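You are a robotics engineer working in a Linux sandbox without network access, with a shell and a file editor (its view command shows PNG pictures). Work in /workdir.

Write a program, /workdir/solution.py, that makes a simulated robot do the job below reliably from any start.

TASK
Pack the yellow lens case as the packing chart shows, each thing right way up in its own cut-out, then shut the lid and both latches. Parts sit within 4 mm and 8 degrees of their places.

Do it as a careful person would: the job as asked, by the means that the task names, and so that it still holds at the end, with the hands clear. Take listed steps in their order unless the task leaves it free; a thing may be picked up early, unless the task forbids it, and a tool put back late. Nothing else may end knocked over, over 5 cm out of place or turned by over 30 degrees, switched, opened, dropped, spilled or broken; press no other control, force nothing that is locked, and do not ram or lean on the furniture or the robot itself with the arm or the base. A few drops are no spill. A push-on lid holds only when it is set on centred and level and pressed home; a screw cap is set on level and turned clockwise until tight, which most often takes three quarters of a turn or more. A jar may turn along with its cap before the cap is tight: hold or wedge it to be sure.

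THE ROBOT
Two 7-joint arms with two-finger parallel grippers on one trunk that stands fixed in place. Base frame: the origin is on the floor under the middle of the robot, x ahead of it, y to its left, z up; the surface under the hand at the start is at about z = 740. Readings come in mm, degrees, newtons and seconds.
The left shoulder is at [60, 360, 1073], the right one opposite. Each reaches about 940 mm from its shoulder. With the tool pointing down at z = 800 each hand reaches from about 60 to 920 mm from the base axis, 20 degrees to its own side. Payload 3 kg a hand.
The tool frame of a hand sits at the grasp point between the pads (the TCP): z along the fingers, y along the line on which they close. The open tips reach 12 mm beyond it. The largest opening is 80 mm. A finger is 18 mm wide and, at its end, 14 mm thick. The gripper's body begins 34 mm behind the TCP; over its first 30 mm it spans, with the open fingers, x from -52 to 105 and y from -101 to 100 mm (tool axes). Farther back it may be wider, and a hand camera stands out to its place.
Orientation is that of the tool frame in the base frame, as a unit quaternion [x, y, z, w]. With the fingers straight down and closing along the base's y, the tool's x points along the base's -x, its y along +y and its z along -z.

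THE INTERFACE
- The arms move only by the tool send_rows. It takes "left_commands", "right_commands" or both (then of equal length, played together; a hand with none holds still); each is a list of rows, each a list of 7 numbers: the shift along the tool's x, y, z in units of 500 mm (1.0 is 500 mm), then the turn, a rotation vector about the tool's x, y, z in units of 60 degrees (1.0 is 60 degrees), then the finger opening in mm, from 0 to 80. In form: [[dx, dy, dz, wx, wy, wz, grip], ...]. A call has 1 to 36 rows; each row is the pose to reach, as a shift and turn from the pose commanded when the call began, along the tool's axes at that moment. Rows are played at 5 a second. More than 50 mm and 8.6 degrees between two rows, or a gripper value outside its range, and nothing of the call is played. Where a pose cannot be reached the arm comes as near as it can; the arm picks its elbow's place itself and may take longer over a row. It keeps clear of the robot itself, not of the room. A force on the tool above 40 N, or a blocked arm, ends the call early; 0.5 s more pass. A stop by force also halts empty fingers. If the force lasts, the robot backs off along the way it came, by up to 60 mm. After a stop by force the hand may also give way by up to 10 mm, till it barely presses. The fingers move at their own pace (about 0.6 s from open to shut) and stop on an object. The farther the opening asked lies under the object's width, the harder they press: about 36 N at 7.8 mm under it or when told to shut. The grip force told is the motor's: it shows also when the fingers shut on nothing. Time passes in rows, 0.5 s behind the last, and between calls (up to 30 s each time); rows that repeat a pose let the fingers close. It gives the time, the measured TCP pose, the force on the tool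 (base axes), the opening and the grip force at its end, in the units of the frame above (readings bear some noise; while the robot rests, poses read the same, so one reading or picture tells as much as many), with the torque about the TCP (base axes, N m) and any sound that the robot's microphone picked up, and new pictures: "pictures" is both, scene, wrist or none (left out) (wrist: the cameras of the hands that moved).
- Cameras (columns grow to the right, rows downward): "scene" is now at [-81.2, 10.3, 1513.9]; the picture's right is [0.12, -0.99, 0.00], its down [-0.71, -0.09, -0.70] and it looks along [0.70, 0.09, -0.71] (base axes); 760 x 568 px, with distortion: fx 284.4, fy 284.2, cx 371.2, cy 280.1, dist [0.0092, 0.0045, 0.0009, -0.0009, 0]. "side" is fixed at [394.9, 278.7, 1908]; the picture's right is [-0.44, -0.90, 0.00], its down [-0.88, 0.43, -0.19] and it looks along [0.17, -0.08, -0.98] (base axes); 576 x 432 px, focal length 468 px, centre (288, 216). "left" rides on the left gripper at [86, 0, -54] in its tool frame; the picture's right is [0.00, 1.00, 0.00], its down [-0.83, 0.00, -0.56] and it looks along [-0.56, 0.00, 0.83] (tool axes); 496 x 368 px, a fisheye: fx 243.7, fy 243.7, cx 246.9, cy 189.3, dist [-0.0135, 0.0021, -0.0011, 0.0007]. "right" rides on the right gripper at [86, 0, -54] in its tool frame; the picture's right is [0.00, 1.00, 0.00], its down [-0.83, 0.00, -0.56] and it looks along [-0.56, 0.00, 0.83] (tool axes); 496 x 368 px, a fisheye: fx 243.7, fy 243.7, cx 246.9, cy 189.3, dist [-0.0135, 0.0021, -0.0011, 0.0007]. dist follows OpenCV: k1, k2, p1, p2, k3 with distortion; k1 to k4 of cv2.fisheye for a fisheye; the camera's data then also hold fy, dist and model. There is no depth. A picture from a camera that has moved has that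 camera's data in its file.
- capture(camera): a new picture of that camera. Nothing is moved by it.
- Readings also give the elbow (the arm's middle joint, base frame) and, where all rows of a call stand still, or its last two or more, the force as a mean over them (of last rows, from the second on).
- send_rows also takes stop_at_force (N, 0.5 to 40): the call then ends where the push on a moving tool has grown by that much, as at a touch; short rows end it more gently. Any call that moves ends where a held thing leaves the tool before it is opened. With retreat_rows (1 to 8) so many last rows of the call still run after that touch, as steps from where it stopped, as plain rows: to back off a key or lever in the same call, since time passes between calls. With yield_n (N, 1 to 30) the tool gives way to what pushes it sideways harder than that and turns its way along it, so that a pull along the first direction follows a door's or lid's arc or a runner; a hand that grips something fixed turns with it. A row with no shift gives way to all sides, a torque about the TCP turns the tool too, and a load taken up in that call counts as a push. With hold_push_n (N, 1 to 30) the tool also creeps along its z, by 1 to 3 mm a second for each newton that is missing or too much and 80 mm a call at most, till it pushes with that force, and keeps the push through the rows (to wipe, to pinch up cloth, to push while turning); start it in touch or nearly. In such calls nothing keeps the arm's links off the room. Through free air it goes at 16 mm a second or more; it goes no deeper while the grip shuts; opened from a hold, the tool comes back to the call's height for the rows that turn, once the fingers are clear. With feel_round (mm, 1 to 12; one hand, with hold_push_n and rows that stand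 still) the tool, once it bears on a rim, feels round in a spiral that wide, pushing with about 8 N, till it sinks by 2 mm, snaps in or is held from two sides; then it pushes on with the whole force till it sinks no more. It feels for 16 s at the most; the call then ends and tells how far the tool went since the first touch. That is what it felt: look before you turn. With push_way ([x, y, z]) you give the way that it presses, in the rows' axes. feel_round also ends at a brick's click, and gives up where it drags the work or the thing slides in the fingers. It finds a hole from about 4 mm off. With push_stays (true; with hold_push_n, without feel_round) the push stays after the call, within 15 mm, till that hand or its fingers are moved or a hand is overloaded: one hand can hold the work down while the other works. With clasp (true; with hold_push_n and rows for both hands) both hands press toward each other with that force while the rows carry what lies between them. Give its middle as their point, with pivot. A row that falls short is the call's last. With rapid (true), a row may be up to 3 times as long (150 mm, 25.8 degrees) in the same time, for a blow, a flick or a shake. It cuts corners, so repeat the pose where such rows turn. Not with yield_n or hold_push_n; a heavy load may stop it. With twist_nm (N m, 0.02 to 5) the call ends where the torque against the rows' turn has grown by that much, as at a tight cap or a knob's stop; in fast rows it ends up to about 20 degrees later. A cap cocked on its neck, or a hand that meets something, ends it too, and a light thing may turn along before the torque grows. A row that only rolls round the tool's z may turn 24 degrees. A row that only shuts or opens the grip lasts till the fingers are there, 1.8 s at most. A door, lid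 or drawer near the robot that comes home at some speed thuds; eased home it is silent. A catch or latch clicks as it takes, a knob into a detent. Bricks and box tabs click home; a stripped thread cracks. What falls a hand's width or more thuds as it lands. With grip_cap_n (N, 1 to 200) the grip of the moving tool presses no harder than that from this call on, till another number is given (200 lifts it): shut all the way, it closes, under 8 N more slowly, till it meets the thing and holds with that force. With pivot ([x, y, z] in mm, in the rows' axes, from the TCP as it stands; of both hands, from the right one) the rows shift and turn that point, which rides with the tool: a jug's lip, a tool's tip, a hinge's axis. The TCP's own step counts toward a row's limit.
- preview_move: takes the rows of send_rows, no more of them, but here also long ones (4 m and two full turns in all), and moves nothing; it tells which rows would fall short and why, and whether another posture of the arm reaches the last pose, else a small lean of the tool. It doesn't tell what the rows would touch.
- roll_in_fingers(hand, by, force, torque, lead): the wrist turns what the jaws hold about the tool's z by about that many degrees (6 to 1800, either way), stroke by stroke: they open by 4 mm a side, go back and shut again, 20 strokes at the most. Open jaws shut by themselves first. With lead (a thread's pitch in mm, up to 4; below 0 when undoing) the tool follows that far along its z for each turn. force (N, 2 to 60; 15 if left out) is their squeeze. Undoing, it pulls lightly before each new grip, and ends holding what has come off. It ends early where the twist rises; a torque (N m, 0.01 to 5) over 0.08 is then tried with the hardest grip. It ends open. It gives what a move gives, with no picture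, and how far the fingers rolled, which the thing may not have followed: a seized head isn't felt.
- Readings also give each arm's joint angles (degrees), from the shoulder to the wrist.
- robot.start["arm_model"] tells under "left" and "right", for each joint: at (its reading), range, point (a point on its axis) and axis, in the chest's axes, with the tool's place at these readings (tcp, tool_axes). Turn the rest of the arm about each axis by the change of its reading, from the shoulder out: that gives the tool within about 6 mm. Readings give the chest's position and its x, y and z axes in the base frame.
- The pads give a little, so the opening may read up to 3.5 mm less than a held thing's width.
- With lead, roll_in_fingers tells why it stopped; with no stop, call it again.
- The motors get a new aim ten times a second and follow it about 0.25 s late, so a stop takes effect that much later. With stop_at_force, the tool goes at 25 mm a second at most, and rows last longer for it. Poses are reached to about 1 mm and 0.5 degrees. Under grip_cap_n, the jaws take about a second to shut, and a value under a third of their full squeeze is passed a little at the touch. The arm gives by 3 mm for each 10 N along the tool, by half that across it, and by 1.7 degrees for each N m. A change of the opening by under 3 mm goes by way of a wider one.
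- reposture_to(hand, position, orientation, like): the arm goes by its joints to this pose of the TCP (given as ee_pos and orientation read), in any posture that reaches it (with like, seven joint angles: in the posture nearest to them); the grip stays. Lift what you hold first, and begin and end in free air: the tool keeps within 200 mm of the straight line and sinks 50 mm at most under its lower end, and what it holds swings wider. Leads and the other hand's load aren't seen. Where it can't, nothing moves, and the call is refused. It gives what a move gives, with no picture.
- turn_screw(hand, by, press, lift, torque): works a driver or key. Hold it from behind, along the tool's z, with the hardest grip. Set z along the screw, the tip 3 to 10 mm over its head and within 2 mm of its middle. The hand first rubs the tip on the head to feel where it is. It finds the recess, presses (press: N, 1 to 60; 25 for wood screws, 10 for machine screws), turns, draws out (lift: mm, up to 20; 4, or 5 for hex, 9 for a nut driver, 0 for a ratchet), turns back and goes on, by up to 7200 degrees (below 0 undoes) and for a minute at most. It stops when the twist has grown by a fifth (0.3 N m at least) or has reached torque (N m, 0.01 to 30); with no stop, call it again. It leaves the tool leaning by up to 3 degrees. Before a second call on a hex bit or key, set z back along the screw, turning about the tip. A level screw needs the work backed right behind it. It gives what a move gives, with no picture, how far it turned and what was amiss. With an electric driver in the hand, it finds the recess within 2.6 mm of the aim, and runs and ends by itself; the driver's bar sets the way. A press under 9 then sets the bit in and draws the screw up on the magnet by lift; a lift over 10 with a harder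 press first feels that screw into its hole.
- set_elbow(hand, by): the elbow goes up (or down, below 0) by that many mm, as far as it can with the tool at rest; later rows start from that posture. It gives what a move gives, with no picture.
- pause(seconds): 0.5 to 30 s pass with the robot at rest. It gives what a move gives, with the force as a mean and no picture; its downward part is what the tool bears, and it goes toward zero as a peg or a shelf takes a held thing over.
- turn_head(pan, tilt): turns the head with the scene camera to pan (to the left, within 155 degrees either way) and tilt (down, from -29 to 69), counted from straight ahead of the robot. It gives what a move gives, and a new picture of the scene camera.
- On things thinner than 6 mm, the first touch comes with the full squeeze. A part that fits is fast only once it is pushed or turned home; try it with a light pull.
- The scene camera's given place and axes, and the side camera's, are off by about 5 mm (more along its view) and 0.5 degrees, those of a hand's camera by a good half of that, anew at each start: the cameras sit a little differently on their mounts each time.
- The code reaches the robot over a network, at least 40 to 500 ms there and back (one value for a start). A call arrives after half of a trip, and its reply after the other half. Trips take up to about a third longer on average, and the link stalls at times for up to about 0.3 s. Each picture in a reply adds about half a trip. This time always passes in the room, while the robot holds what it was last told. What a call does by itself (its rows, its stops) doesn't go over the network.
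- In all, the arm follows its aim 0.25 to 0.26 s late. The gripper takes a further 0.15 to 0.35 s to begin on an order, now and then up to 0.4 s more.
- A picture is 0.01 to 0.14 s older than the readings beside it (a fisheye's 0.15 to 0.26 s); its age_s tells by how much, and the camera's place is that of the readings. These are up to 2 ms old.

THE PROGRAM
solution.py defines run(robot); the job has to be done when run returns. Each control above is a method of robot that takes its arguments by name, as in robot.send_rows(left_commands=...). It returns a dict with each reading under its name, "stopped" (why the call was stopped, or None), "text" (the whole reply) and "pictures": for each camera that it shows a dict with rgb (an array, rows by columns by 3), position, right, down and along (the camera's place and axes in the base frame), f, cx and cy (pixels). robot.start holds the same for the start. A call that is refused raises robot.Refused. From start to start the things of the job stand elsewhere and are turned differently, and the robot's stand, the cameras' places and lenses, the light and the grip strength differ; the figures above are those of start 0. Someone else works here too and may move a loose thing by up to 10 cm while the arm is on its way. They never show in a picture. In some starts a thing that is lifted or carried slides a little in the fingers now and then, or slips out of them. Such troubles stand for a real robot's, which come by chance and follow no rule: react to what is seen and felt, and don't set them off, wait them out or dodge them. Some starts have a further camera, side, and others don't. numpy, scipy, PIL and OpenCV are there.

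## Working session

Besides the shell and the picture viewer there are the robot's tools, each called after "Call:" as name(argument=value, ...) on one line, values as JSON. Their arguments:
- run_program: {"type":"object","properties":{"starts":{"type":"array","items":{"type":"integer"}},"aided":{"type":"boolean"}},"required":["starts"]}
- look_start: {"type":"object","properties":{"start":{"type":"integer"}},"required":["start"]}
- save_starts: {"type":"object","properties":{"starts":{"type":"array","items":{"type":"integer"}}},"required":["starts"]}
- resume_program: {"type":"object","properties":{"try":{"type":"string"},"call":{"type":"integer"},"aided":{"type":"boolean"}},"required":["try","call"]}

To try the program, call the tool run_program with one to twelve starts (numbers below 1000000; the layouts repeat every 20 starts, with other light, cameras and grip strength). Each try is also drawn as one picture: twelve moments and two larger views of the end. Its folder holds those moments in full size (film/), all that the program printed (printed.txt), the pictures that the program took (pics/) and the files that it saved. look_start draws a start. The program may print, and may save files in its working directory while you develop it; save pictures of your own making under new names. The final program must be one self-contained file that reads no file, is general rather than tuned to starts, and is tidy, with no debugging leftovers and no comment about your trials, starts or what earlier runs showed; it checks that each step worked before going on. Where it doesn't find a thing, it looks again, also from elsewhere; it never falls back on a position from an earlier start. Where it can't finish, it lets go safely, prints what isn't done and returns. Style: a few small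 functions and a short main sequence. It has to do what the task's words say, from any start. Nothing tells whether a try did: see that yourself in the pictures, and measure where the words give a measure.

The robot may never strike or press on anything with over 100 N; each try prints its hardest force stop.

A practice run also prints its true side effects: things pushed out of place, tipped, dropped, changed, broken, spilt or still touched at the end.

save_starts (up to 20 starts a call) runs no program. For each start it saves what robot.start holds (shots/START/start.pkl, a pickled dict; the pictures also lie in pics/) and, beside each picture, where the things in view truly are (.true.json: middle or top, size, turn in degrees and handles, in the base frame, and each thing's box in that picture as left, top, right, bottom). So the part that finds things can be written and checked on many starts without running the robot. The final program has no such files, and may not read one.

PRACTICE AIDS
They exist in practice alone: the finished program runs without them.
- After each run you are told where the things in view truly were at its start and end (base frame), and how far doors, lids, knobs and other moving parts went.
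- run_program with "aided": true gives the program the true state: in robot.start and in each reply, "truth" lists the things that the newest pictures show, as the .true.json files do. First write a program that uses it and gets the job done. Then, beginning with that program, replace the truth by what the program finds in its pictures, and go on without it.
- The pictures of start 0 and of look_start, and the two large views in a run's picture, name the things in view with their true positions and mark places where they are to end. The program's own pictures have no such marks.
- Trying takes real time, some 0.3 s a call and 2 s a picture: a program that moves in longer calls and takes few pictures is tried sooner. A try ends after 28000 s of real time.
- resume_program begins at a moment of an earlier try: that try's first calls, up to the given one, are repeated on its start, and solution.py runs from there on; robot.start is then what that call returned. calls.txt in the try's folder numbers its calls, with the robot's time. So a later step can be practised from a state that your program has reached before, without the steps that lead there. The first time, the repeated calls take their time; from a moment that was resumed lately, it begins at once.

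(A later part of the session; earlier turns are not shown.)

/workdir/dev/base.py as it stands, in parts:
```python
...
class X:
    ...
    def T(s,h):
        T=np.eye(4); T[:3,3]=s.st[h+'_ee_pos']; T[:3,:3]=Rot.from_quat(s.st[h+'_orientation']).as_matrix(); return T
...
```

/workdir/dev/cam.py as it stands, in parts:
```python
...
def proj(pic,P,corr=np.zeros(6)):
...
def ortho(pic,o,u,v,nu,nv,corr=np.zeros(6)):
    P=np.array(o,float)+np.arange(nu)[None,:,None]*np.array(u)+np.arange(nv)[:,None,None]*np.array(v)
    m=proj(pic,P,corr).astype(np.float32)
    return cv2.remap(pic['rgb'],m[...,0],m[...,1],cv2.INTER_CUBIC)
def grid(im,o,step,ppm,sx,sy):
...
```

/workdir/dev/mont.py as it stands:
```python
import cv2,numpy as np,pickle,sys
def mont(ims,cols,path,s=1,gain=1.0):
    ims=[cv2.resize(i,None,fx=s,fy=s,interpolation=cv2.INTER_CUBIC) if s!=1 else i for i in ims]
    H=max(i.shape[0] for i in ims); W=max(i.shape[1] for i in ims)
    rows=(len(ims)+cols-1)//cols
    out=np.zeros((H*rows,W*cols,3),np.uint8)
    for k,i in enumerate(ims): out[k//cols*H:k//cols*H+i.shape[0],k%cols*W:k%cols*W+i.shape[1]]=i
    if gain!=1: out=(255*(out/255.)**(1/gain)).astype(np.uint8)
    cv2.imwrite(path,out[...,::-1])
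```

Call:
run_program(starts=[6], aided=true)

```text
start 6: the program ran to its end; ended at 370 s after 253 calls; force stops 0; side effects: none; picture: runs/006_start6/film.png
truly, at the start (base frame, mm): wide lens middle [642.0, -220.0, 770.0], turned -17.0 degrees; portrait lens middle [574.0, 366.0, 778.0], turned -156.0 degrees; fisheye lens middle [431.0, 239.0, 765.0], turned 82.0 degrees; air blower middle [619.0, -354.0, 783.0], turned 177.0 degrees; flash unit middle [509.0, -234.0, 777.0], turned 20.0 degrees; orange battery middle [686.0, -435.0, 767.0], turned -97.0 degrees; orange battery middle [738.0, 465.0, 767.0], turned 119.0 degrees; filter wallet middle [617.0, 291.0, 769.0], turned 136.0 degrees; card holder middle [497.0, -315.0, 763.0], turned 53.0 degrees; lens brush middle [531.0, 262.0, 751.0], turned -56.0 degrees; left lens case latch middle [431.0, 133.0, 776.0], turned to 70.0 degrees (shut 0.0, open 70.0); lens case lid middle [713.0, 48.0, 898.0], turned to 100.0 degrees (shut 0.0, open 100.0); yellow lens case middle [557.0, 48.0, 772.0], turned -90.0 degrees; right lens case latch middle [431.0, -37.0, 776.0], turned to 70.0 degrees (shut 0.0, open 70.0); packing chart middle [889.0, 311.0, 873.0], turned -91.0 degrees
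truly, at the end (base frame, mm): wide lens middle [609.0, 143.0, 800.0], turned -17.0 degrees; portrait lens middle [610.0, 67.0, 794.0], turned -156.0 degrees; fisheye lens middle [609.0, 1.0, 801.0], turned 82.0 degrees; air blower middle [609.0, -57.0, 793.0], turned 177.0 degrees; flash unit middle [522.0, 141.0, 795.0], turned 91.0 degrees; orange battery middle [542.0, 83.0, 799.0], turned -90.0 degrees; orange battery middle [544.0, 41.0, 799.0], turned 90.0 degrees; filter wallet middle [550.0, -31.0, 797.0], turned 90.0 degrees; card holder middle [500.0, -37.0, 801.0], turned 90.0 degrees; lens brush middle [493.0, 54.0, 801.0], turned -90.0 degrees; lens case lid middle [713.0, 48.0, 898.0], turned to 100.0 degrees (shut 0.0, open 100.0); yellow lens case middle [557.0, 48.0, 772.0], turned -90.0 degrees; left lens case latch middle [431.0, 133.0, 776.0], turned to 70.0 degrees (shut 0.0, open 70.0); right lens case latch middle [431.0, -37.0, 776.0], turned to 70.0 degrees (shut 0.0, open 70.0); packing chart middle [889.0, 311.0, 873.0], turned -91.0 degrees
truly, parts that move: left lens case latch turns from 0 (shut) to 70 (open) degrees: 70 at the start, 70 to 70 on the way, 70 at the end; lens case lid turns from 0 (shut) to 100 (open) degrees: 100 at the start, 100 to 100 on the way, 100 at the end; right lens case latch turns from 0 (shut) to 70 (open) degrees: 70 at the start, 70 to 70 on the way, 70 at the end
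4.0])]
orange battery 119.0 29.0
left t=260.1 [738.2 464.9 789.7] err [ 0.1 -4.2 -2.8] [-0.08 -0.14 -0.18] F [-0.4, 1.1, -0.4] w 19.8 31.8  
[([542.0, 83.0, 799.0], 0, -90.0), ([739.0, 459.0, 875.0], 0, 119.0)] [738.4 459.1 897.9]
7 [([542.0, 83.0, 799.0], 0, -90.0), ([543.0, 40.0, 831.0], 0, 90.0)] [542.8  40.2 853.3] [0.1, 0.0, -0.7] [-0.01, -0.02, -0.01]
left t=277.5 [543.5  40.5 821.5] err [-0.  -3.3 27.3] [-0.23 -0.23 -0.34] F [-0.1, -0.4, -1.3] w 19.8 31.9 stopped in row 13 (left hand): the force on the tool changed by as much as was asked; the commanded pose now lies on the row's line, as far along as the tool got 
[0.0, 0.05, -0.01] depth 28.200000000000045
[([542.0, 83.0, 799.0], 0, -90.0, [772.0, 826.0]), ([544.0, 41.0, 799.0], 0, 90.0, [772.0, 826.0]), ([557.0, 48.0, 772.0], 0, -90.0, [740.0, 804.0])]
card holder 53.0 53.0
right t=298.3 [ 496.6 -314.5  782.1] err [-0.5  0.4 -1.1] [-0.    0.   -0.02] F [0.1, 0.0, -0.1] w 13.4 32.2  
[([495.0, -314.0, 873.0], 0, 53.0)] [ 495.2 -313.8  892.6]
7 [([500.0, -37.0, 826.0], 0, 90.0)] [500.1 -37.6 845.7] [0.8, 0.4, -0.7] [-0.01, 0.02, -0.02]
right t=312.8 [500.1 -37.2 820.4] err [-0.9  0.  34.1] [ 0.16 -0.    0.16] F [0.0, 0.3, -0.1] w 13.3 32.0 stopped in row 10 (right hand): the force on the tool changed by as much as was asked; the commanded pose now lies on the row's line, as far along as the tool got 
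[-0.05, 0.0, -0.01] depth 21.700000000000045
[([500.0, -37.0, 801.0], 0, 90.0, [778.0, 824.0]), ([557.0, 48.0, 772.0], 0, -90.0, [740.0, 804.0])]
lens brush -56.0 -56.0
left t=330.3 [531.5 262.5 758.4] err [-2.3  3.7 -0.4] [ 0.05 -0.16  0.05] F [0.0, -0.6, 0.0] w 15.2 32.4  
[([526.0, 265.0, 860.0], 0, -56.0)] [525.4 265.4 867.7]
6 [([492.0, 54.0, 815.0], 0, -90.0)] [492.   54.4 821.8] [0.1, 0.5, 0.4] [0.01, -0.02, 0.03]
left t=342.1 [492.1  54.4 816.3] err [-1.3  3.8 54.2] [-0.08 -0.08  0.16] F [0.9, 0.3, 0.1] w 15.2 32.6 stopped in row 4 (left hand): the force on the tool changed by as much as was asked; the commanded pose now lies on the row's line, as far along as the tool got 
[0.0, 0.01, 0.01] depth 2.1000000000000227
left t=359.5 [493.1  54.4 816.2] err [ 1.   0.  -0.1] [0.32 0.16 1.46] F [-3.5, 0.1, 6.8] w 15.3 31.9  
['clock: 359.5', 'head pan, tilt: [0.9, 48.4]'] depth 2.199999999999932
[([493.0, 54.0, 801.0], 0, -90.0, [790.0, 812.0]), ([557.0, 48.0, 772.0], 0, -90.0, [740.0, 804.0])]
right t=370.0 [564.9  49.7 935.6] err [ 2.5  1.5 -4.4] [ 0.09 -0.08 -0.13] F [-0.3, 0.5, -0.5] w 79.7 0.0
```

```bash
cd /workdir/runs; d=$(ls -d 0* | tail -1); cat $d/printed.txt | sed "s/lens case//g;s/\.0,/,/g;s/'//g" | cut -c1-300 | sed -n 5,62p; cd ../dev; python3 - <<E
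from mont import *
L=pickle.load(open('../runs/$d/log.pkl','rb'))
mont([l['pic']['rgb'][::-1,::-1][:260,120:380] for l in L if l['tag']=='hand' and l['cam']!='scene'],4,'../pics/a.png',s=1.8,gain=1.2)
mont([l['pic']['rgb'][::-1,::-1][:260,120:380] for k in (1,3) for l in L[6:-1][k::5]],5,'../pics/b.png',s=1.4,gain=1.3)
E
```

```text
left t=17.5 [ 450.1  119.3 1049.9] err [ 0.1 -0.7 -0.1] [ 0.08  0.08 -0.16] F [0.1, -0.5, 0.8] w 79.7 0.1  
air blower 177.0 0
right t=33.9 [ 618.8 -354.   798.3] err [-1.1 -0.1  0.4] [-0.23 -0.    0.  ] F [0.5, -1, 0.2] w 40.0 31.6  
[([621, -354, 892.0], 0, 177.0)] [ 619.9 -353.3  907.5]
7 [([609, -57, 846.0], 0, 177.0)] [608.  -57.2 861.1] [-0.7, 0.2, 0.0] [0.02, 0.01, 0.0]
right t=50.7 [609.3 -56.3 816.3] err [ 0.3 -0.3 15.1] [ 0.11  0.   -0.  ] F [-0.2, 0.5, 0.5] w 40.0 32.2 stopped in row 17 (right hand): the force on the tool changed by as much as was asked; the commanded pose now lies on the rows line, as far along as the tool got 
[-0.03, 0.01, -0.01] depth 42.0
[([609, -57, 793.0], 0, 177, [750, 836.0]), ([557, 48, 772.0], 0, -90, [740, 804.0])]
portrait lens -156.0 0
left t=66.1 [574.3 366.2 811.4] err [ 1.3  1.5 -2.3] [0.11 0.   0.  ] F [0.2, -0.1, 0.1] w 49.6 32.4  
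[([574, 368, 884.0], 0, -156.0)] [574.1 368.  917.5]
1 [([608, 66, 841.0], 0, -156.0)] [608.3  65.8 873.9] [1, -0.5, -1.5] [-0.01, 0, -0.01]
left t=77.2 [609.7  65.3 827.3] err [ 1.3 -0.4 10.9] [0.11 0.   0.  ] F [-0.2, 0.1, -2.3] w 49.6 32.4 stopped in row 18 (left hand): the force on the tool changed by as much as was asked; the commanded pose now lies on the rows line, as far along as the tool got 
[0.01, -0.02, 0.01] depth 44.10000000000002
[([610, 66, 794.0], 0, -156, [756, 832.0]), ([557, 48, 772.0], 0, -90, [740, 804.0])]
wide lens -17.0 0
right t=93.2 [ 642.4 -219.9  795.7] err [ 0.7  0.3 -2. ] [0.11 0.   0.  ] F [0.6, -0.8, -0.5] w 55.2 32.1  
[([641, -223, 879.0], 0, -17.0)] [ 641.8 -223.2  904.5]
7 [([608, 142, 833.0], 0, -17.0)] [608.8 142.2 858.8] [0.2, 0, -2.4] [-0.01, 0.01, 0.04]
right t=108.9 [609.  143.1 825.5] err [ 0.  -0.8 25.3] [0.11 0.11 0.  ] F [-0.1, 0.3, -2.7] w 55.2 32.2 stopped in row 13 (right hand): the force on the tool changed by as much as was asked; the commanded pose now lies on the rows line, as far along as the tool got 
[-0.04, -0.01, -0.01] depth 30.200000000000045
[([609, 143, 800.0], 0, -17, [770, 830.0]), ([557, 48, 772.0], 0, -90, [740, 804.0])]
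fisheye lens 82.0 0
left t=125.8 [431.6 239.1 785.4] err [ 0.5 -1.2 -1.7] [ 0.11  0.   -0.11] F [0.2, -0.2, -1.3] w 44.3 31.8  
[([433, 237, 876.0], 0, 82.0)] [432.4 237.2 896.9]
7 [([609, 1, 828.0], 0, 82.0)] [6.083e+02 8.000e-01 8.489e+02] [0, -0.2, -1.4] [0.02, -0.04, -0.03]
left t=141.5 [608.4   1.2 821.7] err [-0.  -1.2 32.1] [ 0.11  0.   -0.11] F [0.1, 0.7, 0.3] w 44.3 31.8 stopped in row 12 (left hand): the force on the tool changed by as much as was asked; the commanded pose now lies on the rows line, as far along as the tool got 
[0, -0.03, -0.02] depth 23.699999999999932
[([609, 1, 801.0], 0, 82, [776, 826.0]), ([557, 48, 772.0], 0, -90, [740, 804.0])]
flash unit 20.0 20.0
right t=160.8 [ 508.7 -234.1  810.2] err [-2.8 -1.8  1.3] [ 0.13 -0.09  0.15] F [-0.6, 0.8, -0.3] w 33.8 32.1  
[([507, -234, 886.0], 0, 20.0)] [ 506.5 -234.1  919.6]
2 [([522, 141, 839.0], 0, 90.0)] [522.1 140.2 872.8] [-0.4, -0.7, -1.2] [0, 0.01, 0.02]
right t=173.1 [521.9 140.9 828.4] err [-3.  -2.8 17.9] [ 0.08  0.08 -0.16] F [1.2, -0.5, -0.4] w 33.8 31.5 stopped in row 17 (right hand): the force on the tool changed by as much as was asked; the commanded pose now lies on the rows line, as far along as the tool got 
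[-0.05, -0.05, -0.03] depth 41.80000000000007
[([522, 141, 795.0], 0, 90, [758, 832.0]), ([557, 48, 772.0], 0, -90, [740, 804.0])]
filter wallet 136.0 -44.0
left t=193.9 [617.  290.6 794.1] err [-0.8 -3.1  0.9] [ 0.11 -0.04  0.06] F [0.3, -0.1, 0.0] w 17.3 31.8  
[([611, 286, 880.0], 0, 136.0)] [611.6 285.8 904.9]
4 [([548, -32, 832.0], 0, 90.0)] [548.4 -32.2 857.3] [-0.2, 1, -0.9] [0.02, 0.02, -0.01]
left t=206.9 [549.8 -31.6 822.1] err [-0.6 -2.4 25.1] [ 0.24  0.08 -0.  ] F [0.3, -0.6, -1.1] w 17.3 32.1 stopped in row 14 (left hand): the force on the tool changed by as much as was asked; the commanded pose now lies on the rows line, as far along as the tool got 
[0, 0, 0.01] depth 32.0
[([550, -31, 797.0], 0, 90, [768, 826.0]), ([557, 48, 772.0], 0, -90, [740, 804.0])]
orange battery -97.0 -7.0
right t=229.0 [ 685.5 -434.5  790.9] err [1.1 4.6 2.1] [-0.11  0.12  0.35] F [-0.1, -0.4, -0.3] w 19.2 32.1  
[([688, -430, 878.0], 0, -97.0), ([738, 465, 767.0], 0, 119.0)] [ 687.5 -430.   901.2]
3 [([543, 83, 831.0], 0, -90.0), ([738, 465, 767.0], 0, 119.0)] [542.5  82.3 854.2] [-0.4, -0.4, -0.3] [0.01, -0.03, 0.02]
right t=242.6 [541.4  83.1 822.7] err [-0.8  3.8 30.2] [ 0.11 -0.    0.11] F [0.2, -0.9, -0.4] w 19.2 32.3 stopped in row 12 (right hand): the force on the tool changed by as much as was asked; the commanded pose now lies on the rows line, as far along as the tool got 
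[-0.02, -0.01, 0.02] depth 28.199999999999932
[([542, 83, 799.0], 0, -90, [772, 826.0]), ([738, 465, 767.0], 0, 119, [740, 794.0]), ([557, 48, 772.0], 0, -90, [740, 804.0])]
orange battery 119.0 29.0
left t=260.1 [738.2 464.9 789.7] err [ 0.1 -4.2 -2.8] [-0.08 -0.14 -0.18] F [-0.4, 1.1, -0.4] w 19.8 31.8  
[([542, 83, 799.0], 0, -90.0), ([739, 459, 875.0], 0, 119.0)] [738.4 459.1 897.9]
7 [([542, 83, 799.0], 0, -90.0), ([543, 40, 831.0], 0, 90.0)] [542.8  40.2 853.3] [0.1, 0, -0.7] [-0.01, -0.02, -0.01]
left t=277.5 [543.5  40.5 821.5] err [-0.  -3.3 27.3] [-0.23 -0.23 -0.34] F [-0.1, -0.4, -1.3] w 19.8 31.9 stopped in row 13 (left hand): the force on the tool changed by as much as was asked; the commanded pose now lies on the rows line, as far along as the tool got 
[0, 0.05, -0.01] depth 28.200000000000045
[([542, 83, 799.0], 0, -90, [772, 826.0]), ([544, 41, 799.0], 0, 90, [772, 826.0]), ([557, 48, 772.0], 0, -90, [740, 804.0])]
card holder 53.0 53.0
```

View /workdir/pics/a.png

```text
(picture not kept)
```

View /workdir/pics/b.png

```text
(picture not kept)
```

```bash
cd /workdir/dev
python3 - <<'E'
from cam import *; from mont import *
L=pickle.load(open('../runs/006_start6/log.pkl','rb'))[6:-1]
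corr=np.load('ba.npy')[:6]
out=[];tops=[]
for k,(r,H) in zip((2,1,3,0),((28,60),(25,76),(22.5,50),(21,86))):
    l=L[k*5+1]; pic=l['pic']; T=l['T'][l['cam']]; cc=corr if l['cam']=='right' else corr*0
    c=np.array([T[0,3],T[1,3],740.])
    a=np.radians(np.linspace(110,250,200))[None,:]; z=(90-np.arange(500)/5)[:,None]
    P=c+np.stack([r*np.cos(a)+0*z,r*np.sin(a)+0*z,z+0*a],-1)
    m=proj(pic,P,cc).astype(np.float32); im=cv2.remap(pic['rgb'],m[...,0],m[...,1],cv2.INTER_CUBIC)
    out.append(grid((255*(im/255.)**.6).astype(np.uint8),(0,90),10,5,1e-3,-1))
    l=L[k*5]; im=ortho(l['pic'],c+[30,30,H],[0,-.2,0],[-.2,0,0],300,300,cc); tops.append(grid(im,(30,30),10,5,-1,-1))
l=L[4*5]; T=L[4*5+1]['T']['right']; c=np.array([T[0,3],T[1,3],740.]); R=T[:3,:3]
im=ortho(l['pic'],c+[0,0,74]-30*R[:,0]+30*R[:,1],-.2*R[:,1],.2*R[:,0],300,300,corr); tops[3]=grid(im,(30,30),10,5,-1,-1)
mont([np.vstack([np.hstack([np.pad(o,((0,0),(50,50),(0,0))) for o in out]),np.hstack(tops)])],1,'../pics/a.png')
E
```

```text
(no output)
```

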